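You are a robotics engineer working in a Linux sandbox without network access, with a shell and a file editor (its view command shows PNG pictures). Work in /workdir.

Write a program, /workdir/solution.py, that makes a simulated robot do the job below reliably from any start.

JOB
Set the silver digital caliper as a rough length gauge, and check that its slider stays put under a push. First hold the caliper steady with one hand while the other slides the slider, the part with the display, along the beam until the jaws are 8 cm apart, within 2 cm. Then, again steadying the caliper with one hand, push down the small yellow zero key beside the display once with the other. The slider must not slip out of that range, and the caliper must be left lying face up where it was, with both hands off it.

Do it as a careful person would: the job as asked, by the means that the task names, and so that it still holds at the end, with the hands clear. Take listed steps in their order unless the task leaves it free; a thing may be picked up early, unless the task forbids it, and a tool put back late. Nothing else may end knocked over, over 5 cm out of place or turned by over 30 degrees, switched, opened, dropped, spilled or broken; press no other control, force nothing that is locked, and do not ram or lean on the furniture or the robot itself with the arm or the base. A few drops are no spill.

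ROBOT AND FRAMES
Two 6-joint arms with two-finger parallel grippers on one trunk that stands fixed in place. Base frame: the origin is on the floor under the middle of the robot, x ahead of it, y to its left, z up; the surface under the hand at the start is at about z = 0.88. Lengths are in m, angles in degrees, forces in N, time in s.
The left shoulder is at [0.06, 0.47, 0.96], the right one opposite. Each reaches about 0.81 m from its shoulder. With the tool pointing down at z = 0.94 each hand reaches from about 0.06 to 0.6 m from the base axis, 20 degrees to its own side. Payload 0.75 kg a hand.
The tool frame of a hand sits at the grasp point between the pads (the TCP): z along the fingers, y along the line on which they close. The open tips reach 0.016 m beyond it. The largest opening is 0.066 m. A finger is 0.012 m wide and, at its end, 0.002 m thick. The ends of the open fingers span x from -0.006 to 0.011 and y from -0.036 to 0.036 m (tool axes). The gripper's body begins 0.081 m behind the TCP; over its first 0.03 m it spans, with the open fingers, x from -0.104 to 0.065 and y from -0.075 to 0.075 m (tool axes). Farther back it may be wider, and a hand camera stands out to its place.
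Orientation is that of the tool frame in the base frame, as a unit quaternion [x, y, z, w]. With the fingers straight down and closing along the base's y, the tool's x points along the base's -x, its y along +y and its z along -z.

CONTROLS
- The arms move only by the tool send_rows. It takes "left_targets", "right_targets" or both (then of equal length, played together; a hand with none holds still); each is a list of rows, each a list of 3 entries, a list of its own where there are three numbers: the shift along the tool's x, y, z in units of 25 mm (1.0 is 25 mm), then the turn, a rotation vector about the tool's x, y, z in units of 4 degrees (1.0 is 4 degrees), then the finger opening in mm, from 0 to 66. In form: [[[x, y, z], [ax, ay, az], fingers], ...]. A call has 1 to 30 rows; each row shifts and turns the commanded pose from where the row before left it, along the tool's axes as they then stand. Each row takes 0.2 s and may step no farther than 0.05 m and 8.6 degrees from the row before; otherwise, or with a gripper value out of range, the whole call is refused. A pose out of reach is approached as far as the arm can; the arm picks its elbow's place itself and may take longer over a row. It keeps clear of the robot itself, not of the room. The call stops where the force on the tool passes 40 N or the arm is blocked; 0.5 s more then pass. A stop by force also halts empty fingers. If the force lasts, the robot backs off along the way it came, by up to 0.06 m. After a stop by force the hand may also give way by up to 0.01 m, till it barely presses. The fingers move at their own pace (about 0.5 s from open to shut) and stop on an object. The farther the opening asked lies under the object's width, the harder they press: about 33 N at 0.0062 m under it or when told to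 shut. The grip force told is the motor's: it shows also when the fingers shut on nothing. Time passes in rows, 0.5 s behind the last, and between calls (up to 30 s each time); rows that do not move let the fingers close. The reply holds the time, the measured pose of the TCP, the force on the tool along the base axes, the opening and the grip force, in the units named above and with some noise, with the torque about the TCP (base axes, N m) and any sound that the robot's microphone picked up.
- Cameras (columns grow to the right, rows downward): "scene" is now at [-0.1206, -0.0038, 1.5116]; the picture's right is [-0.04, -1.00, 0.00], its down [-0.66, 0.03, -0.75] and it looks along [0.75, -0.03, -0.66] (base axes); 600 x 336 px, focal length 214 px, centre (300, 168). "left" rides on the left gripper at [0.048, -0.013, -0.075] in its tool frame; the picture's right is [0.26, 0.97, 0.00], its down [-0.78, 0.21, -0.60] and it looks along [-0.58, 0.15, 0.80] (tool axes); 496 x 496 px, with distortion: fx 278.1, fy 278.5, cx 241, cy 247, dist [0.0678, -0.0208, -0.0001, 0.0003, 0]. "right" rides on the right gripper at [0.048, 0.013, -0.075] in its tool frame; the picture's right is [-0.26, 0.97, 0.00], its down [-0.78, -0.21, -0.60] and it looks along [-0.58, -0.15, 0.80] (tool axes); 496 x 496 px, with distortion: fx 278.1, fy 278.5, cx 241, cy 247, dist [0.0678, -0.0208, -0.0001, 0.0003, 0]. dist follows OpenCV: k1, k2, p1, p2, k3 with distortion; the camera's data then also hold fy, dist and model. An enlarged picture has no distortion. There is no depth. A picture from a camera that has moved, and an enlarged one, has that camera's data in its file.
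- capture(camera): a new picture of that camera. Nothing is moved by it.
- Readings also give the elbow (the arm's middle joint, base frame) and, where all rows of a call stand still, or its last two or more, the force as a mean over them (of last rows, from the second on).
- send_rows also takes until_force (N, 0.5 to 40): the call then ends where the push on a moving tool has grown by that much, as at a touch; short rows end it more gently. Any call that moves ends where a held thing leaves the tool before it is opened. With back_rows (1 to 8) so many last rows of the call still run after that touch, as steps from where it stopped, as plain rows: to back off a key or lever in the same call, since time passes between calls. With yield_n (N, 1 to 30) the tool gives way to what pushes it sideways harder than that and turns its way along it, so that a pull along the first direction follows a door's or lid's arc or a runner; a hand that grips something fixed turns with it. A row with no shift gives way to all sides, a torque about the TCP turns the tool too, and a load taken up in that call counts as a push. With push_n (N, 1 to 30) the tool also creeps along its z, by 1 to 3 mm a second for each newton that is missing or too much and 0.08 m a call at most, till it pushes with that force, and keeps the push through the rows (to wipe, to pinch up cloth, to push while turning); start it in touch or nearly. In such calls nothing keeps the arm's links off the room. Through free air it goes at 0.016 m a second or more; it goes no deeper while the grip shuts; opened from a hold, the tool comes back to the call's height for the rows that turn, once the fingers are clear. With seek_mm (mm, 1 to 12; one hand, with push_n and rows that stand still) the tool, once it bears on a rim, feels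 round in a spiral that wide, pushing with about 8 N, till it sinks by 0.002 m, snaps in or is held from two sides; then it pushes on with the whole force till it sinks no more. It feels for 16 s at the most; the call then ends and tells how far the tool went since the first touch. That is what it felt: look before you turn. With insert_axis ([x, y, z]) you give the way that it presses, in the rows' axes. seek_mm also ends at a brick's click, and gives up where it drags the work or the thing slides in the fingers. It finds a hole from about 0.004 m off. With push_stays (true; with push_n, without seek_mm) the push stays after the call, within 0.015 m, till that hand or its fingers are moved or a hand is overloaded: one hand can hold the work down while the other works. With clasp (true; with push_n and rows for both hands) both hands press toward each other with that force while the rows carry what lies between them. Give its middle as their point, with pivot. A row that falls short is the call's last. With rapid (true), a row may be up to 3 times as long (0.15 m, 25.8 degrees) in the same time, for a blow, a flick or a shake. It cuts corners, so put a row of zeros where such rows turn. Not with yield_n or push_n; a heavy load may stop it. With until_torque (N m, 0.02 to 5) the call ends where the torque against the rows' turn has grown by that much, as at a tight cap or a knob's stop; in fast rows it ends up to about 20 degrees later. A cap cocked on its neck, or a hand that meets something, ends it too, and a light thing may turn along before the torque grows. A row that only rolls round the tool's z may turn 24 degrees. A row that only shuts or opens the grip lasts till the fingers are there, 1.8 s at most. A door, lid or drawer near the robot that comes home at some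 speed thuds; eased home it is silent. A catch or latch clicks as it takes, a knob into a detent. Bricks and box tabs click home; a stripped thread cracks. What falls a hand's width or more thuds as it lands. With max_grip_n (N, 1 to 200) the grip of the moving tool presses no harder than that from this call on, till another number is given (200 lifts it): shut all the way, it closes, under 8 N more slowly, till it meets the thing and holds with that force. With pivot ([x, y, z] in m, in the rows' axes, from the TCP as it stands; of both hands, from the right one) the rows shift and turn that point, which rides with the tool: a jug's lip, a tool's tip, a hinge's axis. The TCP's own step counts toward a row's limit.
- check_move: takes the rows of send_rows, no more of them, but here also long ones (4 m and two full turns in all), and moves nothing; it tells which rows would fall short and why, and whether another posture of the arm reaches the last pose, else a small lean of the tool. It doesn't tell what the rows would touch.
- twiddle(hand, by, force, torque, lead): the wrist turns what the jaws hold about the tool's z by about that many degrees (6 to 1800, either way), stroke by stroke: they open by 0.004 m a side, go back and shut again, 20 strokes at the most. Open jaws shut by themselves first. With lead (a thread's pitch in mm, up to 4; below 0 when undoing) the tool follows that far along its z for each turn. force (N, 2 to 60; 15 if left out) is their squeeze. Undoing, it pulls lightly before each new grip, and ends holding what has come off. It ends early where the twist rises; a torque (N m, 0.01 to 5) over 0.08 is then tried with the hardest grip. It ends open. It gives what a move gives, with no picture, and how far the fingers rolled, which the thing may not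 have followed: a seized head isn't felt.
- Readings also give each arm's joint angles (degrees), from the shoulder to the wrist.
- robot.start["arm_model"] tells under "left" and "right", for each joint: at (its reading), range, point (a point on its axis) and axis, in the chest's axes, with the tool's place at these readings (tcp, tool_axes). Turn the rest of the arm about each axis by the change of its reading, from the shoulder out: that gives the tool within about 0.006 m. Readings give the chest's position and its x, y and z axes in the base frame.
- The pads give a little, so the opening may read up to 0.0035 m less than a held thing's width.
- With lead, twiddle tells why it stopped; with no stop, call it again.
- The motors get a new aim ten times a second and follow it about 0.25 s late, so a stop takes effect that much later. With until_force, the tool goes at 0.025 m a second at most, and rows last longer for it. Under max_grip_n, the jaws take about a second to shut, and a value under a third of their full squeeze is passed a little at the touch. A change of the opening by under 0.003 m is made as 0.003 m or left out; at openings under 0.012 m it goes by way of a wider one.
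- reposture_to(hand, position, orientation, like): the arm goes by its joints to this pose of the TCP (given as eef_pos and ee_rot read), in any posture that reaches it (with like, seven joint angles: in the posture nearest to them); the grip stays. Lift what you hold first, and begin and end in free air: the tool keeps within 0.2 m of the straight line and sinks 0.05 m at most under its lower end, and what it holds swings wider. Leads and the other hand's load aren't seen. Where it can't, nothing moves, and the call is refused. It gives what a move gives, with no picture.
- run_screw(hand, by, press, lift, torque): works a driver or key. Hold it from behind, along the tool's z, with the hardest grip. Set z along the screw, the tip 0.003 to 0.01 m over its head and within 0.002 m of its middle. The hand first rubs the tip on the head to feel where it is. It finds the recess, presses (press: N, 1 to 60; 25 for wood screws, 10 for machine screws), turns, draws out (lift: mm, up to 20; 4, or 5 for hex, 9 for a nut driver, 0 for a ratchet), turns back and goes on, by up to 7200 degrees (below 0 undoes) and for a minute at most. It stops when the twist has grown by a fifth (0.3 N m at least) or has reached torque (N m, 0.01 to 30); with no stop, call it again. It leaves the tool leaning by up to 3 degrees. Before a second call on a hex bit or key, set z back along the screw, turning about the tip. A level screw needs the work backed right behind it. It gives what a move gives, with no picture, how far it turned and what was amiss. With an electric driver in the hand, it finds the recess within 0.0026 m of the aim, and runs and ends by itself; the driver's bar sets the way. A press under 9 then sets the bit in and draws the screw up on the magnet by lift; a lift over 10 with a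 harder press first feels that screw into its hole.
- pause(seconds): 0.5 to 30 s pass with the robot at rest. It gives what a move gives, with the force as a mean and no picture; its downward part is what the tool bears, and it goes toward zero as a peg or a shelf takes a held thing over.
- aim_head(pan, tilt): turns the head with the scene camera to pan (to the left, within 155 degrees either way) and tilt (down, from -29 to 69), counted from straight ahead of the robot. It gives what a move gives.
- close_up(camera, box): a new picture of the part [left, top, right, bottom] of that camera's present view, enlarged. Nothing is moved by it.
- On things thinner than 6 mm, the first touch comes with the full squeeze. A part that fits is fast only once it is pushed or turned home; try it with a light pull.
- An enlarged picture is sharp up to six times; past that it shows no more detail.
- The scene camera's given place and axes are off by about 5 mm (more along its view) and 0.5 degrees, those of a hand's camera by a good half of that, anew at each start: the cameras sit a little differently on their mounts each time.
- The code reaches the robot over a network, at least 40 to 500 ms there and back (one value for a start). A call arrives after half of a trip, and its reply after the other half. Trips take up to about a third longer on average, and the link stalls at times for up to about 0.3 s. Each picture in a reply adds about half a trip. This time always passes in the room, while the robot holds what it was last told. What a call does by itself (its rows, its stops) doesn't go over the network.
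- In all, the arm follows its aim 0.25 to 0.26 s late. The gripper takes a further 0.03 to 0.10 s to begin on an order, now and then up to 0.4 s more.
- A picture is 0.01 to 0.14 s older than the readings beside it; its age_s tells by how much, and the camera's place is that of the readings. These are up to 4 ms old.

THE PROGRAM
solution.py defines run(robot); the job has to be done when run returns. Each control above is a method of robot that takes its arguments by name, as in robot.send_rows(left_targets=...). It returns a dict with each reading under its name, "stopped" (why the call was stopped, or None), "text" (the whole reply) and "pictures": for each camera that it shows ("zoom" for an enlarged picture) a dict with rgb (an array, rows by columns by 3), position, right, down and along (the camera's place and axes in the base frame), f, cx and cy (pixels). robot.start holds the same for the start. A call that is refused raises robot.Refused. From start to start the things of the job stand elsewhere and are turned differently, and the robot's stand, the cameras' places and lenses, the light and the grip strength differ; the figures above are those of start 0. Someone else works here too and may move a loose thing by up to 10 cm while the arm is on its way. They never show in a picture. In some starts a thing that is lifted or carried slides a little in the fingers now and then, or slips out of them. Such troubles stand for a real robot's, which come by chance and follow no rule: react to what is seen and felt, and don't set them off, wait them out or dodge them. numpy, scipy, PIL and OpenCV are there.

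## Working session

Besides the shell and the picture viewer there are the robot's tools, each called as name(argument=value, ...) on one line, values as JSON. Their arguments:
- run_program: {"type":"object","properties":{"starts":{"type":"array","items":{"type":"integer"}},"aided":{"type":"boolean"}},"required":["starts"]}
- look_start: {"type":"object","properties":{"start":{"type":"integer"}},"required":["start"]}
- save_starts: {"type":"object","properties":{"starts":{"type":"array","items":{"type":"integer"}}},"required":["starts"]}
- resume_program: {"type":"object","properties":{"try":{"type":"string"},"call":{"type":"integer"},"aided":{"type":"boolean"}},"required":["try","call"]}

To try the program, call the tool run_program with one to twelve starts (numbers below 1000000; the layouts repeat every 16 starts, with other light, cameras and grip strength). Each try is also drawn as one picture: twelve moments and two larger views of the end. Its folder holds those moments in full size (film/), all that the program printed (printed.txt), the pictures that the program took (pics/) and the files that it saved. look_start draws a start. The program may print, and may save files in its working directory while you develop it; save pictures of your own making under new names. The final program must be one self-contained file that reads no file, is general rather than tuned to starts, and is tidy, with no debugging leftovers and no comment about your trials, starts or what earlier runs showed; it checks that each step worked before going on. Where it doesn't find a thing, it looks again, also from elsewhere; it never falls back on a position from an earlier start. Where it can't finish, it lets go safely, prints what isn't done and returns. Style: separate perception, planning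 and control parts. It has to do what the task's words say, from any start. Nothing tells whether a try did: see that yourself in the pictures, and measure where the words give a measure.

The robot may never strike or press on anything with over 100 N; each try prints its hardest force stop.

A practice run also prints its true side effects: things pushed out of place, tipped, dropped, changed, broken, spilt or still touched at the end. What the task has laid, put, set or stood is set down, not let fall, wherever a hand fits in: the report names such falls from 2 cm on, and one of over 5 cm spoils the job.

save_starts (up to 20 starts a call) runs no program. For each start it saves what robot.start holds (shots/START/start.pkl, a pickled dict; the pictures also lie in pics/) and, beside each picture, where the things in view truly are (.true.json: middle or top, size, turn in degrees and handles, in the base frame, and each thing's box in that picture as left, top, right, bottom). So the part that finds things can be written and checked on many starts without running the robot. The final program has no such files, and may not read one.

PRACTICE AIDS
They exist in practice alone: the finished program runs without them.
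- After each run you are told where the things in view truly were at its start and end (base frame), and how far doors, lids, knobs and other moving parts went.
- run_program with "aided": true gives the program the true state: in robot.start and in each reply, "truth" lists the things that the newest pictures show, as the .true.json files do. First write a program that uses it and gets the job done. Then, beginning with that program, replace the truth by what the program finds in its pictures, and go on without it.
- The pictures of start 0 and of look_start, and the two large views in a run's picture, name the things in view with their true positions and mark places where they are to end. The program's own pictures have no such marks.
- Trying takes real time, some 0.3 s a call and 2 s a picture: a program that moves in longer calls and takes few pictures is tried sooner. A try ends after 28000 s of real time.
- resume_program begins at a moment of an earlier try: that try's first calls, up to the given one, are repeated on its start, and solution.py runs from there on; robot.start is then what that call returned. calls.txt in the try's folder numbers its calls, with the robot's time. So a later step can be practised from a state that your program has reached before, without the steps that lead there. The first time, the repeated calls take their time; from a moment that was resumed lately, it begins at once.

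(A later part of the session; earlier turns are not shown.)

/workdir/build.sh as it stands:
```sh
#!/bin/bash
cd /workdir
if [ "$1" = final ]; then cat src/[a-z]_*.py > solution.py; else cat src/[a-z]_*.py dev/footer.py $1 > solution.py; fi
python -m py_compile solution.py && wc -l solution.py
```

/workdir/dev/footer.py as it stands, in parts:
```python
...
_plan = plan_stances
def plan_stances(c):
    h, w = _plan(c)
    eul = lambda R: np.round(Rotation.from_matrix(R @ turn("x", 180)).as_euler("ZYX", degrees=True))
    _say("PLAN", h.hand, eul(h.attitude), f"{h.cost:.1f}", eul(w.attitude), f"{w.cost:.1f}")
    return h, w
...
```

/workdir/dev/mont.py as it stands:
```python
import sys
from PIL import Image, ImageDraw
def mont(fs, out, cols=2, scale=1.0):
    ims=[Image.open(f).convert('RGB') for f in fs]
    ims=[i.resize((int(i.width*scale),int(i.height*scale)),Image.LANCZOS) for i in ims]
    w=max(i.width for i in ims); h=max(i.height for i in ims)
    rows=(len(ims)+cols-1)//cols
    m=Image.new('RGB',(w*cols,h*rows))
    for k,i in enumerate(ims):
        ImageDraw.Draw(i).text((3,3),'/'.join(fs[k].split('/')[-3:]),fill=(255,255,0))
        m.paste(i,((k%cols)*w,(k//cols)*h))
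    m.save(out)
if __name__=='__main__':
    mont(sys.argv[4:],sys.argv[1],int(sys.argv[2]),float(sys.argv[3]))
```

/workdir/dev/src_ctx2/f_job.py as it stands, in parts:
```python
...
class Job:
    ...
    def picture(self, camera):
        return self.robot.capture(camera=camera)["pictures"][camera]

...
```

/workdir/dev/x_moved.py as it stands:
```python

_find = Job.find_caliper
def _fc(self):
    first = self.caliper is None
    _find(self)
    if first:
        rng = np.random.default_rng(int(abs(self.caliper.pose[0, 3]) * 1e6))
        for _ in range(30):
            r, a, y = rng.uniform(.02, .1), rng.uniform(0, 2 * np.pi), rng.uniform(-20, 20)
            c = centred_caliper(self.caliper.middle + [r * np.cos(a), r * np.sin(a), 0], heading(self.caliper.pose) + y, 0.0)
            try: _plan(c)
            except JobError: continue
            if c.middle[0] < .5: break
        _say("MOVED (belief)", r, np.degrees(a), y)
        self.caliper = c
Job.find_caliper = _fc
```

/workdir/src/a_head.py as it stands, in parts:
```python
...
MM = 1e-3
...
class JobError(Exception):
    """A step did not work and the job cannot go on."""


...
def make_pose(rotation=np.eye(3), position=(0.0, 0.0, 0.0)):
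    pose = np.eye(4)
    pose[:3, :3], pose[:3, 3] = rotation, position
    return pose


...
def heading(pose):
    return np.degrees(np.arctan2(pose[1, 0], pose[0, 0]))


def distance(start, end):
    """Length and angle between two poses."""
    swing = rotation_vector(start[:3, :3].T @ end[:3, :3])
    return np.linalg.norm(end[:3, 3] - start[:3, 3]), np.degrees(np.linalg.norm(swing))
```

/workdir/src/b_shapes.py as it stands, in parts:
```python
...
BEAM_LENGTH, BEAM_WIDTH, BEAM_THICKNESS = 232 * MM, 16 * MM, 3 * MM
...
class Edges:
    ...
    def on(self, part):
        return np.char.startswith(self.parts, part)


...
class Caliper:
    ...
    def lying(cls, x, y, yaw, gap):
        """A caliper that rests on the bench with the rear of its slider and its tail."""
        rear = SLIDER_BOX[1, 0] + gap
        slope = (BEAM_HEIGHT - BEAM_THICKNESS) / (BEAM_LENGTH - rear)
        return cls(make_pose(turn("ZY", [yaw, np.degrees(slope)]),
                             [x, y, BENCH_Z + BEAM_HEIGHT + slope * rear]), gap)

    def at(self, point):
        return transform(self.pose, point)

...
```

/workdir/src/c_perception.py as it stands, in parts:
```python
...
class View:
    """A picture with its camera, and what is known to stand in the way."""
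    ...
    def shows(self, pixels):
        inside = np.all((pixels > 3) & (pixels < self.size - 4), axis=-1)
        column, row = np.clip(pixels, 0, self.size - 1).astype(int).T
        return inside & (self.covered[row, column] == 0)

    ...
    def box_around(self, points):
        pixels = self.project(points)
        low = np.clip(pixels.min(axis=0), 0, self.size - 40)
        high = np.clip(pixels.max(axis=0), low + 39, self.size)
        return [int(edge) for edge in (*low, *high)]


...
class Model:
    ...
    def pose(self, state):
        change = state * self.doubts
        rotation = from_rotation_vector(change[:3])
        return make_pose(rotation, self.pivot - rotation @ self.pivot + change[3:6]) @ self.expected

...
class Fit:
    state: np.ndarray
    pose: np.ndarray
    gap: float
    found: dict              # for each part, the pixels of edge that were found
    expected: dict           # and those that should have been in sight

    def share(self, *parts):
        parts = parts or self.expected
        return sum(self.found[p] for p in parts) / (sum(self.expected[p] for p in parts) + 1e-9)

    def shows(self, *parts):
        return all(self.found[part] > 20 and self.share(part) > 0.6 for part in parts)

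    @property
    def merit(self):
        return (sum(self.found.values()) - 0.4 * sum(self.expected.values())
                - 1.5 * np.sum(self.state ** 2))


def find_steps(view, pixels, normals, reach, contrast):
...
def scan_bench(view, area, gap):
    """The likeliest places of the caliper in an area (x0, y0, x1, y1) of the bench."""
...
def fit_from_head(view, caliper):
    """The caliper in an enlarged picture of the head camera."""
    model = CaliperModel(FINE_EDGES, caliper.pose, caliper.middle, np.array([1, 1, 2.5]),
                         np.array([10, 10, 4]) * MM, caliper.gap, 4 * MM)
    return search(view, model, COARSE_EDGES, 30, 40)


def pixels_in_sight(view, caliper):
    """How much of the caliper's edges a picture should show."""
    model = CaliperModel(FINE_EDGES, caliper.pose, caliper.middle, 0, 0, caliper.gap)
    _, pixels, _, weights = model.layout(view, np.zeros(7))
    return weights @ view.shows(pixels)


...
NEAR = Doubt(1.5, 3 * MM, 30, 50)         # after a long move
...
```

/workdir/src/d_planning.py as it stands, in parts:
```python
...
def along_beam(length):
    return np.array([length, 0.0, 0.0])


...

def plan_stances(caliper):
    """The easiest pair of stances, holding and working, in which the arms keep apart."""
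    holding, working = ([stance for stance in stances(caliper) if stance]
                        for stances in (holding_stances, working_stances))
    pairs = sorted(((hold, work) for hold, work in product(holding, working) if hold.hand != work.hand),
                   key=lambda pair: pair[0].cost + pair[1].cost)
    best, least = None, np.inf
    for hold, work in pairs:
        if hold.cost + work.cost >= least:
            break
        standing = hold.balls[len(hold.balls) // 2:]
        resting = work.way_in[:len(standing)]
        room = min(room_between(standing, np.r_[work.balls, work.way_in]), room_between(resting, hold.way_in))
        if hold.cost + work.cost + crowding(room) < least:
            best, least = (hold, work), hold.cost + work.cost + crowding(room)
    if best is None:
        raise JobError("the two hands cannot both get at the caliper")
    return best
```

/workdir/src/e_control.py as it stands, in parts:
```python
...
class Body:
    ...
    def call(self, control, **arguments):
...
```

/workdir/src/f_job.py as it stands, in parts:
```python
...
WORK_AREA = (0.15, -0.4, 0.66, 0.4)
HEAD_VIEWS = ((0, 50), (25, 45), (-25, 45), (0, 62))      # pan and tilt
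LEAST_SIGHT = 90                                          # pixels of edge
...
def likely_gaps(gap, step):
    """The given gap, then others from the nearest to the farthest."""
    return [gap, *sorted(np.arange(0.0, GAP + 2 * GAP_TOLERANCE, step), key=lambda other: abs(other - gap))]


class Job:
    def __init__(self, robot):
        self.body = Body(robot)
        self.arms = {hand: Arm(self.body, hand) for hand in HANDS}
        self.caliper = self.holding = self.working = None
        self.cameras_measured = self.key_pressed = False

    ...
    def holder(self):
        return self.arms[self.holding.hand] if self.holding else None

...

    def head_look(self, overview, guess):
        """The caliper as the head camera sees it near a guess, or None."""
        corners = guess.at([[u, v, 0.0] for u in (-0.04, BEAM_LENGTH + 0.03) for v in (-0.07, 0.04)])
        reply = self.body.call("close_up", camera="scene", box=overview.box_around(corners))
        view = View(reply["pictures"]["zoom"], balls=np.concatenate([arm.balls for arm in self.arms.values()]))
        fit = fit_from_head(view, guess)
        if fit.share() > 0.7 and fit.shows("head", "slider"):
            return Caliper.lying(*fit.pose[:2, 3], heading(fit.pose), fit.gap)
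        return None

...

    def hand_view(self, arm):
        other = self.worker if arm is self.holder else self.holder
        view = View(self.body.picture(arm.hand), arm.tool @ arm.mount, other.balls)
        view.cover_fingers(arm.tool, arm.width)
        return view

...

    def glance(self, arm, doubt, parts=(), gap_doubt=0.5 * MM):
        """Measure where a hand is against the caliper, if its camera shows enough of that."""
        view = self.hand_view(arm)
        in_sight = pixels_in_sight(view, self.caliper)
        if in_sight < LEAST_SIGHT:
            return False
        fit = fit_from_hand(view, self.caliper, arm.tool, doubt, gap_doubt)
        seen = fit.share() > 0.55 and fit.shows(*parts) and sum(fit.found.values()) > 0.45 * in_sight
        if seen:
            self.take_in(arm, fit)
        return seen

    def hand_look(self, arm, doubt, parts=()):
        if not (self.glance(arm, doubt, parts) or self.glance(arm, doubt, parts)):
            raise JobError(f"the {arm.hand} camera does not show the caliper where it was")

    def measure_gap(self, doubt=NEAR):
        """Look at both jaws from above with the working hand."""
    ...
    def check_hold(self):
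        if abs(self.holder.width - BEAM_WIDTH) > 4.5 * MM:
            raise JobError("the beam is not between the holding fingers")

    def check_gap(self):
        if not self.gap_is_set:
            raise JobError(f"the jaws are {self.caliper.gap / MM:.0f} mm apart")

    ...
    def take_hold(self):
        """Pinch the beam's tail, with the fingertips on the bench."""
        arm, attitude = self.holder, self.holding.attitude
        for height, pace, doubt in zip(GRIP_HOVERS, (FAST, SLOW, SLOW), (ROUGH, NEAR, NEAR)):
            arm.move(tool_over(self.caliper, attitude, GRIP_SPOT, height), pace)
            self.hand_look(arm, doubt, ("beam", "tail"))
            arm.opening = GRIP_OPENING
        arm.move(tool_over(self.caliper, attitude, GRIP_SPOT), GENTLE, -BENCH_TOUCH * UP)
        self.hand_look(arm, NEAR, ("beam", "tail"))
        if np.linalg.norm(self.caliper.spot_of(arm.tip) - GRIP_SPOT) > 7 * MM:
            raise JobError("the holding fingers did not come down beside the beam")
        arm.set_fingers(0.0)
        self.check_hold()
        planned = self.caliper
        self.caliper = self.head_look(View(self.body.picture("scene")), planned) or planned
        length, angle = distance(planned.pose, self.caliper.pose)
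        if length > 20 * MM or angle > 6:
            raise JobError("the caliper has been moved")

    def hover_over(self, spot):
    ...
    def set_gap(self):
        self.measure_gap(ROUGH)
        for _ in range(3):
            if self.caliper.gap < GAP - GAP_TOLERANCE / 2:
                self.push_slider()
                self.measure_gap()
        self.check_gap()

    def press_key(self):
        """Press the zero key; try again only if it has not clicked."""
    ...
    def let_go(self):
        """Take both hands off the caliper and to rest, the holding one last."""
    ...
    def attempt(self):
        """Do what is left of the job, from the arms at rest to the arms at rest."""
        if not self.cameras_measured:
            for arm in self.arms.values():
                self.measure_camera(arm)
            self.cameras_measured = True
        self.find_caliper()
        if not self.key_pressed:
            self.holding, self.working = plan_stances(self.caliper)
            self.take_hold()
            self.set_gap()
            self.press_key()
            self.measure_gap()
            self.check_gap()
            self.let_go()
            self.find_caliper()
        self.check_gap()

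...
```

```bash
cd /workdir && cut -c1-200 runs/019_start34/dev.log | grep -v "^  LOOK.*h0/.*XXX" | awk 'NR<24 || !/LOOK/ || NR>44' | head -90
```

```text
3s c1 l tip [ 260.1  311.7 1107.6] err [-1.6  1.9  3.7] 1.3 F [ 9.3 -8.4  9.4] w 66.1  
6s c3 r tip [ 260.4 -312.9 1108.1] err [-1.3 -3.1  4.2] 1.4 F [8.1 7.8 8.8] w 66.1  
== find_caliper
  LOOK01 head b172/172 h80/80 s203/205 t45/45 st [-0.5 -0.4 -0.   0.   0.   0.3  0.1] gap 0.3 at [422.6  17.1 886.5] yaw -138.0 slider=-0.0 zero=-0.0 power=-0.0 lock=0.0
MOVED (belief) 0.07695765697266917 317.8141506891353 -8.30471971254363
PLAN right [180. -30.  -0.] 1.4 [150. -22. -30.] 2.9
== take_hold
22s c9 r tip [215.2  -0.7  99.4] err [-0.6 -0.7  2.6] 0.6 F [7.1 2.8 0.7] w 66.1  
  LOOK02 hand b174/180 h2/10 s150/162 t42/42 st [ 0.3  1.9  3.7 -5.4  4.1  1.  -0.2] gap -0.1 tip [207.3  49.2  97. ] was [215.2  -0.7  99.4] slider=-0.0 zero=-0.0 lock=0.0 power=-0.0
26s c11 r tip [217.2   0.1  35.9] err [ 0.   0.1 -0.8] 0.3 F [-3.3  0.3  4.6] w 36.1  
  LOOK03 hand b215/215 h0/0 s0/0 t61/61 st [ 0.   1.4 -0.1 -3.8  0.3 -0.2  0. ] gap -0.1 tip [207.7   7.3  37. ] was [217.2   0.1  35.9] slider=-0.0 zero=-0.0 lock=0.0 power=-0.0
29s c13 r tip [217.3  -0.3   9. ] err [-0.4 -0.3  0.3] 0.3 F [-2.4 -1.1  5.2] w 36.1  
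  LOOK04 hand b211/211 h0/0 s0/0 t76/76 st [ 0.2 -0.4 -0.  -1.7 -0.1 -0.3  0. ] gap -0.1 tip [213.    2.1   9.8] was [217.3  -0.3   9. ] slider=-0.0 zero=-0.0 lock=0.0 power=-0.0
32s c15 r tip [217.6   1.6  -0.7] err [-0.4  1.5  2.6] 0.3 F [-4.9  0.4 14.6] w 36.1 push 3.0 
  LOOK05 hand b207/207 h0/0 s0/0 t83/83 st [ 0.3 -0.8 -0.1 -0.4 -0.1 -0.3  0. ] gap -0.1 tip [216.6   2.    0.2] was [217.6   1.6  -0.7] slider=-0.0 zero=-0.0 lock=0.0 power=-0.0
  LOOK06 head b3/37 h0/76 s4/197 t0/0 st [ 0.  -0.1 -0.   0.5 -0.1  0.2 -0.1] gap -0.7 at [486.4 -35.4 886.5] yaw -146.5 slider=0.0 zero=-0.0 lock=0.0 power=-0.0
== measure_gap
46s c21 l tip [ 38.1 -66.1  65.9] err [ 1.9  0.5 -1.3] 0.3 F [  4.4 -16.1   1. ] w 66.1  
  LOOK07 hand b6/84 h0/51 s3/201 t0/0 st [ 2.2  3.4 -1.1 -5.3  3.4 -0.4  1.6] gap 6.3 tip [ 16.6 -26.1  79.1] was [ 38.1 -66.1  65.9] slider=0.1 zero=-0.0 power=-0.0 lock=0.0
  LOOK08 hand b2/76 h0/87 s7/228 t0/0 st [ 1.6  1.9 -2.4 -4.5  1.  -0.2  2.1] gap 8.3 tip [ 11.5 -44.9  71.4] was [ 38.1 -66.1  65.9] slider=0.1 zero=-0.0 power=-0.0 lock=0.0
  LOOK09 hand b0/99 h0/24 s51/184 t0/33 st [ 3.9  4.5 -1.  -6.2  5.5  0.   1.4] gap 15.5 tip [ 18.8 -10.   85.9] was [ 38.  -66.1  65.7] slider=0.1 zero=-0.0 power=-0.0 lock=0.0
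  LOOK10 hand b10/91 h7/58 s15/286 t0/0 st [ 2.2  3.8 -0.7 -5.8  3.  -0.1  1.8] gap 27.1 tip [ 13.1 -25.5  77.8] was [ 37.9 -66.1  65.4] slider=0.1 zero=-0.0 power=-0.0 lock=0.0
  LOOK11 hand b0/85 h0/82 s51/177 t0/34 st [ 4.6  3.7 -1.1 -5.   6.  -0.8  0.7] gap 32.8 tip [ 27.7 -13.1  89.9] was [ 37.8 -66.1  65. ] slider=0.1 zero=-0.0 power=-0.0 lock=0.0
53s c23 l tip [ 35.7 -55.2  50.5] err [-0.1 -0.6 -0.7] 0.3 F [  4.8 -18.1   0.1] w 66.1  
  LOOK32 hand b0/31 h0/204 s0/57 t0/0 st [0. 0. 0. 0. 0. 0. 0.] gap 110.0 tip [ 34.2 -55.2  42.5] was [ 34.2 -55.2  42.5] slider=0.1 zero=-0.0 lock=0.0 power=-0.0
== let_go
61s c25 l tip [ 35.7 -52.9  77.3] err [ 0.7  2.  -2.8] 0.2 F [-2.7 10.5 -4.1] w 66.1  
72s c27 l tip [  97.6 -423.3  222.6] err [-0.  -3.2  4.5] 1.3 F [-3.2 11.3  6. ] w 66.1  
79s c29 r tip [211.3  -0.4  83.6] err [ 2.1  1.3 -1.3] 0.7 F [-7.9 -1.6 -5.2] w 36.1  
91s c31 r tip [444.   96.1 228.8] err [3.  0.6 3.4] 1.2 F [-1.3  0.6 -7.1] w 66.1  
== find_caliper
  LOOK33 head b169/169 h80/80 s199/202 t44/44 st [-0.5 -0.4  0.3 -0.1 -0.   0.2  0.1] gap 0.4 at [423.4  16.8 886.4] yaw -137.2 slider=0.1 zero=-0.0 power=-0.0 lock=0.0
PLAN right [ 0. 25. -0.] 0.3 [ 90. -22. -30.] 1.4
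== take_hold
98s c35 r tip [214.7   0.2  98.6] err [-1.1  0.1  1.9] 0.6 F [9.1 2.3 0.8] w 66.1  
  LOOK34 hand b165/165 h32/32 s98/113 t0/0 st [-0.4 -0.1  0.6 -0.6 -0.5 -0.   0.2] gap 0.5 tip [208.7   0.4  98.6] was [214.7   0.2  98.6] slider=0.1 zero=-0.0 lock=0.0 power=-0.0
  LOOK35 hand b165/165 h32/32 s103/113 t0/0 st [-0.4 -0.1  0.6 -0.6 -0.5 -0.   0.2] gap 0.5 tip [208.6   0.3  98.6] was [214.7   0.2  98.6] slider=0.1 zero=-0.0 lock=0.0 power=-0.0
== let_go
100s c38 l tip [  23.8 -339.5  217.5] err [-1.1 -2.5  0.8] 0.4 F [-0.5 -9.6 -7. ] w 66.1  
104s c39 r tip [448.8 117.  226.8] err [ 2.8 -0.9  1.3] 0.6 F [-10.1   0.3   3.3] w 66.1  
== find_caliper
  LOOK36 head b169/169 h80/80 s199/202 t44/44 st [-0.5 -0.4  0.3 -0.1 -0.   0.2  0. ] gap 0.4 at [423.5  16.8 886.4] yaw -137.2 slider=0.1 zero=-0.0 power=-0.0 lock=0.0
PLAN right [ 0. 25. -0.] 0.3 [ 90. -22. -30.] 1.4
== take_hold
111s c43 r tip [216.3   0.1  97.3] err [ 0.4 -0.   0.7] 0.4 F [11.9  3.1 -1.3] w 66.1  
  LOOK37 hand b168/168 h32/32 s102/113 t0/0 st [-0.4 -0.1  0.6 -0.6 -0.6 -0.   0.2] gap 0.5 tip [210.4  -0.1  97.4] was [216.3   0.1  97.3] slider=0.1 zero=-0.0 lock=0.0 power=-0.0
  LOOK38 hand b169/169 h32/32 s102/113 t0/0 st [-0.4 -0.2  0.6 -0.7 -0.6 -0.   0.2] gap 0.5 tip [209.9  -0.   97.3] was [216.3   0.1  97.3] slider=0.1 zero=-0.0 lock=0.0 power=-0.0
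== let_go
114s c46 l tip [  24.1 -336.9  217. ] err [-0.8  0.   0.3] 0.2 F [ 1.  -9.2 -9.3] w 66.1  
118s c47 r tip [447.7 117.7 227.3] err [ 1.7 -0.2  1.7] 0.5 F [-12.3   0.2   5.7] w 66.1  
== find_caliper
  LOOK39 head b169/169 h80/80 s199/202 t44/44 st [-0.5 -0.4  0.3 -0.1 -0.   0.3 -0. ] gap 0.4 at [423.4  16.8 886.4] yaw -137.2 slider=0.1 zero=-0.0 power=-0.0 lock=0.0
PLAN right [ 0. 25. -0.] 0.3 [ 90. -22. -30.] 1.4
== take_hold
125s c51 r tip [216.5  -0.4  96.8] err [ 0.6 -0.3  0.2] 0.2 F [14.   4.3 -2.7] w 66.1  
  LOOK40 hand b170/170 h32/32 s102/113 t0/0 st [-0.4 -0.1  0.6 -0.7 -0.5  0.   0.2] gap 0.5 tip [210.4  -0.2  96.7] was [216.5  -0.4  96.8] slider=0.1 zero=-0.0 lock=0.0 power=-0.0
  LOOK41 hand b168/168 h32/32 s102/113 t0/0 st [-0.4 -0.1  0.6 -0.6 -0.6 -0.   0.3] gap 0.5 tip [210.3  -0.4  96.9] was [216.5  -0.4  96.8] slider=0.1 zero=-0.0 lock=0.0 power=-0.0
== let_go
127s c54 l tip [  24.9 -339.8  221.5] err [-0.1 -2.9  4.9] 1.1 F [-3.3 10.8  9.8] w 66.1  
132s c55 r tip [447.4 118.3 225.8] err [1.5 0.3 0.2] 0.4 F [-12.4   0.6   5.9] w 66.1  
== find_caliper
  LOOK42 head b169/169 h80/80 s199/202 t44/44 st [-0.5 -0.4  0.3 -0.1 -0.   0.3 -0. ] gap 0.4 at [423.4  16.8 886.4] yaw -137.2 slider=0.1 zero=-0.0 power=-0.0 lock=0.0
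PLAN right [ 0. 25. -0.] 0.3 [ 90. -22. -30.] 1.4
== take_hold
138s c59 r tip [216.4  -1.6  96.4] err [ 0.5 -1.7 -0.2] 0.4 F [15.1  3.5 -2.6] w 66.1  
  LOOK43 hand b171/171 h32/32 s103/113 t0/0 st [-0.4 -0.2  0.6 -0.7 -0.6  0.   0.3] gap 0.5 tip [210.2  -1.7  96.3] was [216.4  -1.6  96.4] slider=0.1 zero=-0.0 lock=0.0 power=-0.0
  LOOK44 hand b170/170 h32/32 s101/113 t0/0 st [-0.4 -0.2  0.6 -0.7 -0.6  0.   0.2] gap 0.5 tip [209.9  -1.7  96.3] was [216.4  -1.6  96.4] slider=0.1 zero=-0.0 lock=0.0 power=-0.0
== let_go
141s c62 l tip [  25.  -336.3  217.1] err [0.1 0.7 0.4] 0.4 F [  1.4 -10.2 -10.9] w 66.1  
145s c63 r tip [447.6 117.4 225.5] err [ 1.7 -0.6 -0.1] 0.3 F [-7.5  0.8  3.3] w 66.1  
```

```bash
cd /workdir && for s in 36 37 38 39; do echo "## $s"; sed -n '/MOVED (belief/,/== let_go/p' runs/019_start$s/dev.log | cut -c1-190; done
```

```text
## 36
MOVED (belief) 0.028040896692372863 11.410973044310015 1.6580287596962293
PLAN right [180. -30.  -0.] 0.6 [ 90. -22.  -0.] 0.3
== take_hold
19s c9 r tip [215.8   0.5  93.4] err [-0.2  0.5 -3.2] 0.6 F [14.5 -7.8 -2.2] w 66.1  
  LOOK02 hand b198/198 h0/0 s0/0 t46/46 st [ 0.5  2.4 -1.  -3.1  0.4  0.7  0. ] gap 0.0 tip [211.2  23.9  91.7] was [215.8   0.5  93.4] slider=-0.0 zero=-0.0 power=-0.0
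23s c11 r tip [218.6   1.   35.9] err [ 1.4  0.9 -0.8] 0.7 F [-1.1  2.5  6.4] w 36.0  
  LOOK03 hand b197/197 h0/0 s0/0 t64/64 st [ 0.1  0.6 -0.3 -1.7 -0.5  0.2  0. ] gap 0.0 tip [215.8   5.6  35.3] was [218.6   1.   35.9] slider=-0.0 zero=-0.0 power=-0.0
26s c13 r tip [218.3   0.2   8.5] err [ 0.5  0.2 -0.1] 0.3 F [-2.2  3.3  6.1] w 36.0  
  LOOK04 hand b200/200 h0/0 s0/0 t79/79 st [ 0.5 -0.1 -0.1 -1.1 -0.1 -0.1  0. ] gap 0.0 tip [217.2   3.2   8.7] was [218.3   0.2   8.5] slider=-0.0 zero=-0.0 power=-0.0
29s c15 r tip [218.4   2.    2.1] err [0.4 2.  5.4] 0.2 F [ 1.   3.7 18.3] w 35.4 push 3.0 
  LOOK05 hand b200/200 h0/0 s0/0 t83/83 st [ 0.3 -0.2 -0.1 -0.2 -0.1 -0.2  0. ] gap 0.0 tip [218.1   2.6   2.6] was [218.4   2.    2.1] slider=-0.0 zero=-0.0 power=-0.0
  MOVED 17 digital caliper ([0.408, 0.042, 0.884], -107.0) [0.407, 0.045, 0.884] -108.0
== let_go
## 37
MOVED (belief) 0.020507349993274245 71.68313565379268 -8.076334346378623
PLAN right [180. -15.  -0.] 0.1 [ 75. -22. -20.] 0.8
== take_hold
16s c8 r tip [214.5  -1.8  96.1] err [-1.4 -1.7 -0.6] 0.2 F [  4.2 -17.7  -3.6] w 66.0  
  LOOK02 hand b184/184 h0/0 s0/0 t45/45 st [-1.2 -0.7  2.7  1.  -1.5 -0.1  0. ] gap 0.0 tip [200.5  -3.   97.8] was [214.5  -1.8  96.1] slider=-0.0 zero=-0.0 lock=0.0 power=-0.0
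20s c10 r tip [216.3   1.   37.2] err [-0.8  1.   0.5] 0.4 F [-1.6  4.7  6.1] w 36.0  
  LOOK03 hand b178/178 h0/0 s0/0 t63/63 st [ 0.2 -0.3  0.3  0.9 -0.  -0.   0. ] gap 0.0 tip [215.4  -1.5  37.3] was [216.3   1.   37.2] slider=-0.0 zero=-0.0 lock=0.0 power=-0.0
23s c12 r tip [217.6   0.6   9.4] err [-0.2  0.6  0.7] 0.4 F [-1.   3.9  5.6] w 36.0  
  LOOK04 hand b191/191 h0/0 s0/0 t77/77 st [ 0.2  0.1  0.2  0.2 -0.1 -0.1  0. ] gap 0.0 tip [217.1   0.1   9.6] was [217.6   0.6   9.4] slider=-0.0 zero=-0.0 lock=0.0 power=-0.0
25s c14 r tip [216.9   0.2  -2.6] err [-1.   0.2  0.7] 0.6 F [-2.5 13.6 15.2] w 36.6 push 3.0 
  LOOK05 hand b205/205 h0/0 s0/0 t85/85 st [ 0.3  0.2  0.   0.2 -0.1 -0.   0. ] gap 0.0 tip [216.7  -0.2  -2.5] was [216.9   0.2  -2.6] slider=-0.0 zero=-0.0 lock=0.0 power=-0.0
  LOOK06 head b154/154 h123/123 s291/292 t0/0 st [-0.1 -0.6  2.9 -0.6 -1.9  1.1  0.1] gap 0.2 at [359.7 -82.1 889.7] yaw -63.0 slider=-0.0 zero=-0.0 lock=0.0 power=-0.0
== let_go
## 38
MOVED (belief) 0.03374457921236176 245.58877847322546 -11.12322733624801
PLAN right [180. -10.  -0.] 0.1 [ 75. -22. -30.] 2.0
== take_hold
18s c8 r tip [217.    0.7  96. ] err [ 1.1  0.7 -0.6] 0.4 F [ -2.  -21.8  -5.6] w 66.1  
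  LOOK02 hand b127/127 h0/0 s0/0 t53/53 st [ 1.9 -2.6  3.   2.8  2.9 -0.1  0. ] gap 0.0 tip [218.3 -29.3 101.5] was [217.    0.7  96. ] slider=-0.0 zero=-0.0 power=-0.0 lock=0.0
23s c10 r tip [216.3   0.1  36.6] err [-0.9  0.1 -0.1] 0.2 F [0.7 3.9 6.8] w 36.0  
  LOOK03 hand b152/152 h0/0 s0/0 t53/53 st [ 1.4 -0.7 -0.   2.2  3.   0.3  0. ] gap 0.0 tip [220.2 -10.8  36.1] was [216.3   0.1  36.6] slider=-0.0 zero=-0.0 lock=0.0 power=-0.0
26s c12 r tip [217.7  -0.    8.4] err [-0.1  0.  -0.3] 0.3 F [-0.3 -1.6  4.8] w 36.0  
  LOOK04 hand b187/187 h0/0 s0/0 t50/79 st [0.2 0.1 0.1 1.1 1.9 0.8 0. ] gap 0.0 tip [220.5  -6.    6.2] was [217.7  -0.    8.4] slider=-0.0 zero=-0.0 lock=0.0 power=-0.0
29s c14 r tip [219.2  -1.4   4.2] err [ 1.2 -1.4  7.5] 0.4 F [  1.  -22.3  10.5] w 36.7 push 3.0 
  LOOK05 hand b194/194 h0/0 s0/0 t51/80 st [-0.3  0.3 -0.1 -0.1  0.5  0.5  0. ] gap 0.0 tip [220.7  -1.8   2.7] was [219.2  -1.4   4.2] slider=-0.0 zero=-0.0 lock=0.0 power=-0.0
== let_go
## 39
MOVED (belief) 0.022122374221711007 14.220797143132536 -2.3905149378476622
PLAN right [180. -25.  -0.] 1.7 [120. -12. -30.] 1.2
== take_hold
20s c9 r tip [215.8  -0.2  96.8] err [-0.1 -0.2  0.1] 0.3 F [-1.7  1.7  6. ] w 66.0  
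  LOOK02 hand b201/201 h0/0 s0/0 t43/43 st [ 0.6  1.8  0.3 -2.6 -0.2  1.   0. ] gap 0.0 tip [205.2  17.2  91.7] was [215.8  -0.2  96.8] slider=-0.0 zero=-0.0 power=-0.0
25s c11 r tip [215.8  -0.1  38.1] err [-1.3 -0.1  1.4] 0.1 F [-2.2 -0.5  7.4] w 36.1  
  LOOK03 hand b200/200 h0/0 s0/0 t60/60 st [-0.1  0.2 -0.5 -1.1 -1.1  0.3  0. ] gap 0.0 tip [211.2   0.9  37.1] was [215.8  -0.1  38.1] slider=-0.0 zero=-0.0 power=-0.0
28s c13 r tip [217.5  -0.1   9.6] err [-0.2 -0.2  0.9] 0.3 F [-1.8  0.4  7.8] w 36.1  
  LOOK04 hand b204/204 h0/0 s0/0 t73/73 st [ 0.3 -0.3 -0.1 -0.8 -0.6 -0.1  0. ] gap 0.0 tip [214.8   1.    9.9] was [217.5  -0.1   9.6] slider=-0.0 zero=-0.0 power=-0.0
31s c15 r tip [218.    0.5  -1.3] err [-0.   0.5  2. ] 0.3 F [-1.9  1.1 18.3] w 35.6 push 3.0 
  LOOK05 hand b205/205 h0/0 s0/0 t80/80 st [ 0.4 -0.5 -0.1 -0.2 -0.3 -0.3  0. ] gap 0.0 tip [217.    0.6  -0.6] was [218.    0.5  -1.3] slider=-0.0 zero=-0.0 power=-0.0
  LOOK06 head b166/166 h96/96 s253/254 t0/0 st [-0.5 -0.8  1.4 -2.2 -0.6 -0.5 -0. ] gap -0.0 at [346.3 -84.8 883.4] yaw -116.5 slider=0.0 zero=-0.0 power=-0.0
== let_go
```

```bash
cd /workdir && cat dev/t_plan.py dev/t_plan2.py; grep -h PLAN runs/01[2-8]*/dev.log | cut -c1-28 | sort | uniq -c
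```

```text
from vis import *
L=[(.429,.016,-91),(.366,-.063,-96),(.417,.014,-138),(.391,-.106,-22),(.408,.042,-107),(.363,-.08,-63),(.408,-.088,-45),(.337,-.088,-117),(.407,.002,-79),(.359,-.079,-74),(.415,-.026,-88),(.383,-.128,-65),(.478,-.07,-100),(.321,.047,-159),(.427,-.07,-124),(.356,.089,-139)]
def cal(x,y,a):
    p=np.array([x,y,0])+S.turn('z',a)@[-.11,.012,0]; return S.Caliper.lying(p[0],p[1],a,0.)
def show(tag,k):
    t=time.time()
    try: h,w=S.plan_stances(k)
    except S.JobError: print(tag,'NONE',f'{time.time()-t:.1f}'); return
    eul=lambda R:np.round(S.Rotation.from_matrix(R@S.turn('x',180)).as_euler('ZYX',degrees=True)).astype(int)
    q=lambda s,p:np.round(S.joints_for(s.hand,S.tool_over(k,s.attitude,p))).astype(int)
    print(tag,f'{time.time()-t:.1f}',h.hand[0],eul(h.attitude),f'{h.cost:.1f}',q(h,S.GRIP_SPOT),'|',eul(w.attitude),f'{w.cost:.1f}',q(w,S.ZERO_KEY+[.08,0,0]),f'{1e3*S.room_between(h.balls[len(h.balls)//2:],w.balls):.0f}')
if __name__=='__main__':
    for i,l in enumerate(L): show(i,cal(*l))
from t_plan import *
rng=np.random.default_rng(1); bad=0; C=[]
for n in range(160):
    x,y,a=L[n%16]; r=.1*np.sqrt(rng.random()); b=rng.random()*6.28
    x+=r*np.cos(b);y+=r*np.sin(b);a+=rng.uniform(-25,25)
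    k=cal(x,y,a)
    if min(k.at([0,-.048,0])[0],k.at([.232,0,0])[0])<.2: continue
    try: h,w=S.plan_stances(k); C.append(h.cost+w.cost)
    except S.JobError: print(n%16,np.round([x,y,a],2).tolist(),'NONE',sum(1 for s in S.holding_stances(k) if s and s.hand=='right'),sum(1 for s in S.working_stances(k) if s and s.hand=='left')); bad+=1
print(bad,len(C),np.percentile(C,[50,75,90,100]))
      5 PLAN right [ 0. 25. -0.] 0.3
      1 PLAN right [180.   5.  -0.] 
      1 PLAN right [180.  -5.  -0.] 
      4 PLAN right [180.  10.  -0.] 
      1 PLAN right [180. -10.  -0.] 
      4 PLAN right [180. -15.  -0.] 
      5 PLAN right [180. -20.  -0.] 
      3 PLAN right [180. -25.  -0.] 
      7 PLAN right [180. -30.  -0.] 
```

```bash
cd /workdir && ./build.sh final && cd dev && head -20 vis.py && python t_plan.py; grep -l "PLAN right \[ 0" ../runs/01*/dev.log; grep -h "LOOK0[2-5]" ../runs/01[5-8]*/dev.log | grep -o "t[0-9]*/[0-9]*" | sort | uniq -c | sort -k2 | head -60 | tr '\n' ' '
```

```text
1051 solution.py
import sys, json, pickle, time, glob, numpy as np, cv2
np.set_printoptions(suppress=True,precision=2,linewidth=200)
import types
S=types.ModuleType('S'); sys.modules['S']=S
exec(''.join(open(f).read() for f in sorted(glob.glob('/workdir/src/[a-z]_*.py'))),S.__dict__)
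def load(path):
    j=json.load(open(path[:-4]+'.json')); j['rgb']=cv2.imread(path)[...,::-1]; return j
def overlay(view,model,state,scale=1.5,text=''):
    im=cv2.resize(view.rgb[...,::-1].astype('u1'),None,fx=scale,fy=scale,interpolation=cv2.INTER_CUBIC)
    cs,_=cv2.findContours(cv2.resize(view.covered,im.shape[1::-1],interpolation=0),cv2.RETR_LIST,cv2.CHAIN_APPROX_SIMPLE)
    cv2.drawContours(im,cs,-1,(255,128,0),1)
    e,px,n,w=model.layout(view,state); sh=view.shows(px); err=S.find_steps(view,px,n,2,.14)
    for p,s,r in zip(px,sh,err):
        if s: cv2.circle(im,tuple(int(v) for v in np.round(((p+.5)*scale-.5)*16)),16,(0,255,0) if abs(r)<1.2 else (0,0,255),-1,cv2.LINE_AA,4)
    cv2.putText(im,text,(4,14),0,.45,(0,255,255))
    return im
def sheet(ims,cols,out='/workdir/m1.png'):
    h=max(i.shape[0] for i in ims);w=max(i.shape[1] for i in ims)
    m=np.zeros((h*((len(ims)+cols-1)//cols),w*cols,3),'u1')
    for k,i in enumerate(ims): m[k//cols*h:k//cols*h+i.shape[0],k%cols*w:k%cols*w+i.shape[1]]=i
0 0.2 r [180 -25   0] 0.3 [ 37  29  84  24  53 116] | [ 90 -12 -20] 0.4 [-50  35  71  -6  52 136] 38
1 0.3 r [180 -20   0] 0.2 [ 37  12 110  20  46 120] | [ 90 -22 -20] 0.5 [-62  37  68   8  46 123] 39
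2 0.3 r [ 0 25  0] 0.3 [ 57  18 101 -11  37  22] | [ 90 -22 -30] 1.3 [ -41   37   71  -38   60 -151] 33
3 0.3 r [180  10   0] 1.6 [40 41 60 -9 75 64] | [ 60 -12 -40] 1.9 [-65  44  62  28  40  65] 18
4 0.3 r [180 -30   0] 0.6 [ 46  21  99  24  35 136] | [ 75 -22  10] 0.7 [-58  32  75  22  59 143] 30
5 0.3 r [180 -10   0] 0.1 [35 26 86 11 67 94] | [ 90 -22 -30] 0.8 [-68  41  65  30  48  76] 41
6 0.3 r [180   0   0] 1.7 [35 41 59  0 80 80] | [ 90 -12 -40] 1.7 [-65  44  61  32  43  57] 38
7 0.3 r [180 -25   0] 1.4 [ 45  -2 131  16  28 150] | [105 -22 -20] 0.8 [-66  39  66   6  47 127] 35
8 0.2 r [180 -25   0] 0.3 [ 35  31  80  26  60 103] | [ 90 -12 -20] 0.2 [-54  34  72   3  51 116] 38
9 0.3 r [180 -15   0] 0.1 [ 34  20  96  17  60 100] | [ 75 -12 -30] 0.8 [-60  38  68  -7  43 127] 45
10 0.2 r [180 -20   0] 0.2 [ 35  26  89  20  56 113] | [ 90 -22 -20] 0.5 [-57  36  70  10  46 119] 39
11 0.3 r [180 -10   0] 0.1 [29 24 90 11 66 89] | [ 75 -22 -30] 2.8 [-65  49  48  14  48 105] 42
12 0.2 r [180 -15   0] 0.1 [ 31  27  85  13  59 125] | [105 -22 -30] 2.3 [-53  49  50   1  45 128] 39
13 0.3 r [180 -20   0] 0.2 [  78   25   90  -20   56 -113] | [ 90 -22 -20] 0.4 [ -48   23   92  -33   56 -139] 39
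14 0.2 r [180 -25   0] 1.7 [ 41   9 116  12  31 156] | [135 -12 -30] 1.8 [-56  43  58  -3  47 118] 39
15 0.3 r [180 -20   0] 0.2 [  69   27   87  -12   49 -146] | [ 75 -12 -20] 0.3 [ -43   26   85  -25   67 -147] 37
../runs/015_start18/dev.log
../runs/015_start20/dev.log
../runs/016_start18/dev.log
../runs/019_start34/dev.log
      2 t0/0       2 t101/101       2 t106/106       2 t43/43       1 t44/44       3 t45/45       5 t46/46       2 t47/47       1 t51/51       1 t54/54       1 t59/59       1 t60/60       2 t61/61       3 t62/62       2 t63/63       3 t64/64       1 t66/66       1 t67/67       1 t69/69       1 t72/72       1 t74/74       4 t76/76       2 t77/77       2 t78/78       5 t79/79       2 t82/82       1 t83/83       1 t84/84       4 t85/85       4 t86/86       1 t88/88       2 t89/89       2 t90/90 
```

```bash
cd /workdir && sed -n '/PLAN/,/== measure_gap/p' runs/016_start18/dev.log | cut -c1-190; ls runs/019_start34/ | grep ov_3; python dev/mont.py m1.png 3 0.8 runs/019_start34/ov_34hand.jpg runs/016_start18/ov_02hand.jpg runs/016_start18/ov_03hand.jpg runs/016_start18/ov_05hand.jpg runs/016_start18/ov_06head.jpg runs/019_start34/ov_02hand.jpg
```

```text
PLAN right [ 0. 25. -0.] 0.3 [ 90. -22. -30.] 1.5
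== take_hold
13s c8 r tip [214.1   0.2 100.3] err [-1.6  0.2  3.6] 0.6 F [ 8.2  2.5 -0. ] w 66.0  
  LOOK02 hand b167/167 h32/32 s105/115 t0/0 st [-0.4 -0.2  0.7 -0.5 -0.1  0.   0.2] gap 0.6 tip [211.1   1.7  99.9] was [214.1   0.2 100.3] slider=-0.0 zero=-0.0 lock=0.0 power=-0.0
17s c10 r tip [216.4  -0.   37.7] err [-0.7 -0.   1. ] 0.4 F [-1.7  1.7  6.1] w 36.0  
  LOOK03 hand b160/160 h3/3 s58/78 t90/90 st [ 0.1 -0.   0.   0.1 -0.2 -0.   0. ] gap 0.6 tip [216.4  -0.6  37.7] was [216.4  -0.   37.7] slider=-0.0 zero=-0.0 lock=0.0 power=-0.0
19s c12 r tip [218.2  -0.6   8.5] err [ 0.5 -0.6 -0.1] 0.4 F [-2.7 -0.4  5.6] w 36.0  
  LOOK04 hand b140/140 h3/3 s49/73 t101/101 st [ 0.   0.1 -0.1  0.   0.   0.1  0. ] gap 0.6 tip [218.2  -0.5   8.2] was [218.2  -0.6   8.5] slider=-0.0 zero=-0.0 lock=0.0 power=-0.0
22s c14 r tip [219.9  -0.6  -3.9] err [ 1.9 -0.6 -0.6] 0.4 F [-2.3 -2.3 10.6] w 35.8 push 3.0 
  LOOK05 hand b128/128 h4/4 s44/72 t106/106 st [ 0.1  0.1  0.   0.  -0.  -0.   0. ] gap 0.6 tip [220.   -0.7  -3.8] was [219.9  -0.6  -3.9] slider=-0.0 zero=-0.0 lock=0.0 power=-0.0
  LOOK06 head b80/80 h78/78 s198/201 t0/0 st [-0.9 -0.2 -0.1 -0.3 -0.  -0.2 -0.3] gap -0.0 at [418.3  12.3 884.4] yaw -138.7 slider=-0.0 zero=-0.0 lock=0.0 power=-0.0
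== measure_gap
ov_30hand.jpg
ov_31hand.jpg
ov_32hand.jpg
ov_33head.jpg
ov_34hand.jpg
ov_35hand.jpg
ov_36head.jpg
ov_37hand.jpg
ov_38hand.jpg
ov_39head.jpg
```

View /workdir/m1.png

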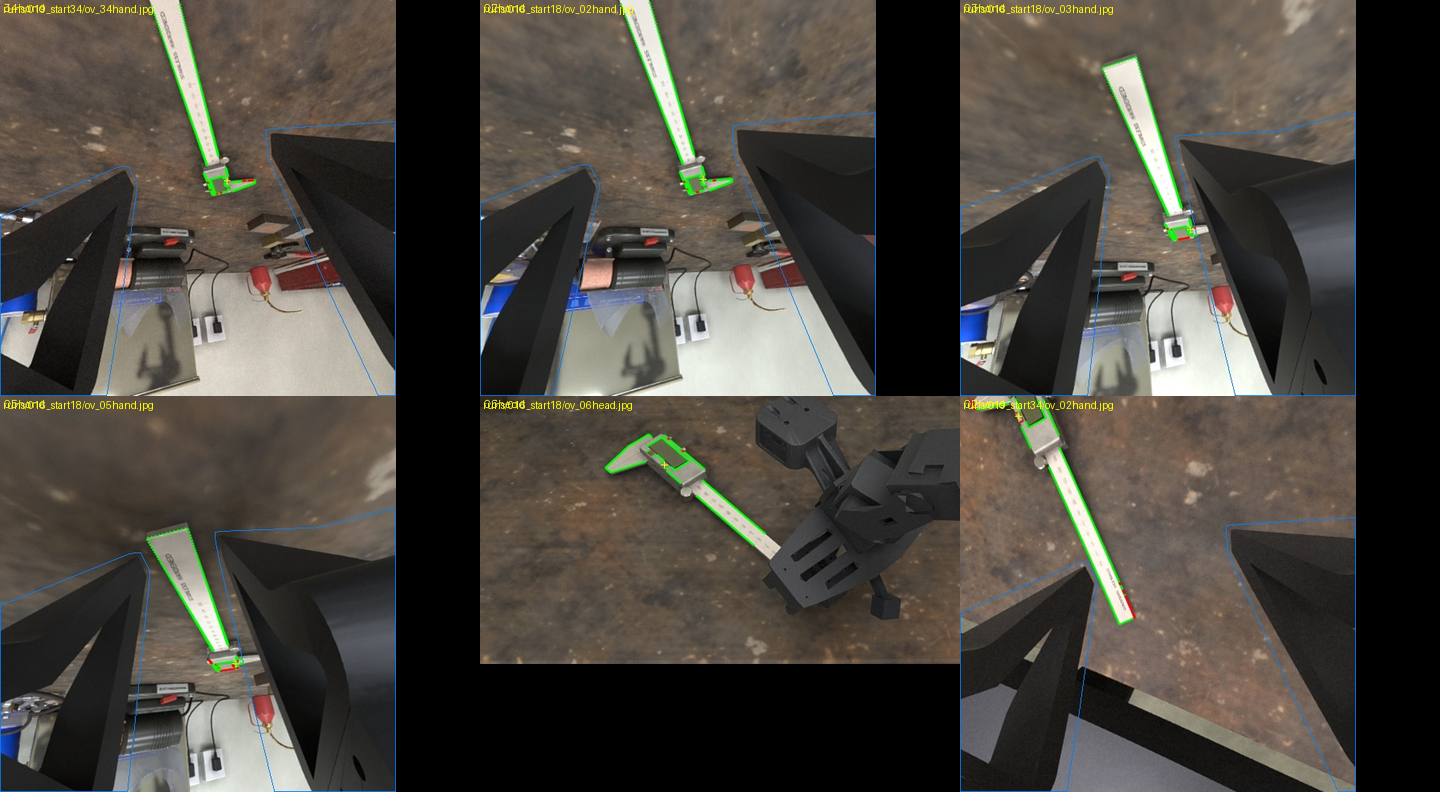

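```bash
cd /workdir && python - <<'E'
def sub(p,a,b):
    s=open(p).read(); assert s.count(a)==1,(p,a,s.count(a)); open(p,'w').write(s.replace(a,b))
sub('src/a_head.py','''    """A step did not work and the job cannot go on."""
''','''    """A step did not work."""


class CaliperMoved(JobError):
    """The caliper no longer lies where the plan has it."""
''')
p='src/d_planning.py'
sub(p,'''def plan_stances(caliper):
    """The easiest pair of stances, holding and working, in which the arms keep apart."""
    holding, working = ([stance for stance in stances(caliper) if stance]
                        for stances in (holding_stances, working_stances))
''','''def wary_of(stance, failures):
    """The stance, made dearer by its likeness to those that have not worked."""
    angles = np.array([distance(make_pose(stance.attitude), make_pose(other.attitude))[1]
                       for other in failures if other.hand == stance.hand])
    return replace(stance, cost=stance.cost + 1.5 * np.sum(np.exp(-(angles / 15) ** 2)))


def plan_stances(caliper, failures=()):
    """The easiest pair of stances, holding and working, in which the arms keep apart."""
    holding, working = ([wary_of(stance, failures) for stance in stances(caliper) if stance]
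                        for stances in (holding_stances, working_stances))
''')
p='src/c_perception.py'
sub(p,'''    @property
    def merit(self):''','''    @property
    def total(self):
        return sum(self.found.values())

    @property
    def merit(self):''')
sub(p,'''        return (sum(self.found.values()) - 0.4 * sum(self.expected.values())
                - 1.5 * np.sum(self.state ** 2))
''','''        return self.total - 0.4 * sum(self.expected.values()) - 1.5 * np.sum(self.state ** 2)

    @property
    def caliper(self):
        return Caliper.lying(*self.pose[:2, 3], heading(self.pose), self.gap)
''')
p='src/f_job.py'
s=open(p).read()
a=s.index('    def head_look(self'); b=s.index('    def hand_view(self')
s=s[:a]+'''    def head_view(self, guess):
        """An enlarged picture of the place where the caliper is thought to be."""
        corners = guess.at([[u, v, 0.0] for u in (-0.04, BEAM_LENGTH + 0.03) for v in (-0.07, 0.04)])
        reply = self.body.call("close_up", camera="scene", box=self.overview.box_around(corners))
        return View(reply["pictures"]["zoom"], balls=np.concatenate([arm.balls for arm in self.arms.values()]))

    def find_caliper(self):
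        for pan, tilt in HEAD_VIEWS:
            self.body.call("aim_head", pan=pan, tilt=tilt)
            self.overview = View(self.body.picture("scene"))
            for gap in likely_gaps(self.caliper.gap if self.caliper else 0.0, 20 * MM):
                for guess in scan_bench(self.overview, WORK_AREA, gap):
                    fit = fit_from_head(self.head_view(guess), guess)
                    if fit.share() > 0.7 and fit.shows("head", "slider"):
                        self.caliper = fit.caliper
                        return
        raise JobError("no caliper is to be seen")

    def check_place(self, leeway):
        """Where the head sees the caliper now; unless the arms hide it, it must have kept its place."""
        view = self.head_view(self.caliper)
        in_sight = pixels_in_sight(view, self.caliper)
        if in_sight < 2 * LEAST_SIGHT:
            return self.caliper
        fit = fit_from_head(view, self.caliper)
        ends = [[0.0, 0.0, 0.0], along_beam(BEAM_LENGTH)]
        shifts = np.linalg.norm(fit.caliper.at(ends) - self.caliper.at(ends), axis=1)
        if fit.total < 0.5 * in_sight or shifts.max() > leeway:
            raise CaliperMoved("the caliper has been moved")
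        return fit.caliper if fit.shows("head", "slider") else self.caliper

'''+s[b:]
open(p,'w').write(s)
sub(p,'''    def glance(self, arm, doubt, parts=(), gap_doubt=0.5 * MM):
        """Measure where a hand is against the caliper, if its camera shows enough of that."""''',
'''    def glance(self, arm, doubt, one_of=("beam", "slider"), gap_doubt=0.5 * MM):
        """Measure where a hand is against the caliper, if its camera shows enough, with one of some parts."""''')
sub(p,'''fit.share() > 0.55 and fit.shows(*parts) and sum(fit.found.values()) > 0.45 * in_sight''','''fit.share() > 0.55 and fit.total > 0.45 * in_sight and any(map(fit.shows, one_of))''')
sub(p,'''    def hand_look(self, arm, doubt, parts=()):
        if not (self.glance(arm, doubt, parts) or self.glance(arm, doubt, parts)):''','''    def hand_look(self, arm, doubt, **needs):
        if not (self.glance(arm, doubt, **needs) or self.glance(arm, doubt, **needs)):''')
sub(p,'''            self.hand_look(arm, doubt, ("beam", "tail"))
''','''            self.check_place(12 * MM)
            self.hand_look(arm, doubt, one_of=("tail", "slider"))
''')
sub(p,'''        self.hand_look(arm, NEAR, ("beam", "tail"))
''','''        self.hand_look(arm, NEAR, one_of=("tail", "slider"))
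''')
sub(p,'''        planned = self.caliper
        self.caliper = self.head_look(View(self.body.picture("scene")), planned) or planned
        length, angle = distance(planned.pose, self.caliper.pose)
        if length > 20 * MM or angle > 6:
            raise JobError("the caliper has been moved")
''','''        self.caliper = self.check_place(25 * MM)
''')
sub(p,'''        self.caliper = self.holding = self.working = None
''','''        self.overview = self.caliper = self.holding = self.working = None
        self.failures = []
''')
sub(p,'''    @property
    def gap_is_set(self):''','''    @property
    def is_held(self):
        return abs(self.holder.width - BEAM_WIDTH) < 4.5 * MM

    @property
    def gap_is_set(self):''')
sub(p,'''        if abs(self.holder.width - BEAM_WIDTH) > 4.5 * MM:
''','''        if not self.is_held:
''')
sub(p,'''            self.holding, self.working = plan_stances(self.caliper)
            self.take_hold()
            self.set_gap()
            self.press_key()
            self.measure_gap()
            self.check_gap()
            self.let_go()
''','''            self.holding, self.working = plan_stances(self.caliper, self.failures)
            try:
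                self.take_hold()
                self.set_gap()
                self.press_key()
                self.measure_gap()
                self.check_gap()
            except JobError as error:
                if not isinstance(error, CaliperMoved):
                    self.failures.append(self.working if self.is_held else self.holding)
                raise
            self.let_go()
''')
sub('dev/footer.py','''def plan_stances(c):
    h, w = _plan(c)''','''def plan_stances(c, f=()):
    h, w = _plan(c, f)''')
E
./build.sh dev/x_moved.py; cd dev; python t_plan2.py
```

```text
1194 solution.py
6 [0.4, -0.04, -32.48] NONE 4 33
3 [0.46, -0.17, -23.4] NONE 13 0
11 [0.39, -0.18, -79.42] NONE 34 0
12 [0.56, -0.04, -83.73] NONE 0 4
6 [0.47, -0.03, -51.19] NONE 0 24
12 [0.49, -0.17, -85.44] NONE 34 0
3 [0.46, -0.04, -10.32] NONE 0 20
11 [0.45, -0.14, -75.73] NONE 34 0
9 [0.4, -0.02, -51.4] NONE 0 53
14 [0.45, -0.16, -115.42] NONE 32 0
3 [0.47, -0.07, -38.69] NONE 0 11
0 [0.49, 0.08, -75.68] NONE 0 84
8 [0.49, 0.03, -62.62] NONE 0 44
14 [0.47, -0.14, -131.13] NONE 27 0
6 [0.39, -0.01, -34.43] NONE 0 51
11 [0.44, -0.19, -87.53] NONE 34 0
11 [0.47, -0.15, -51.86] NONE 22 0
12 [0.46, -0.15, -84.74] NONE 34 0
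14 [0.51, -0.12, -103.81] NONE 27 0
19 131 [1.46 2.42 4.29 9.08]
```

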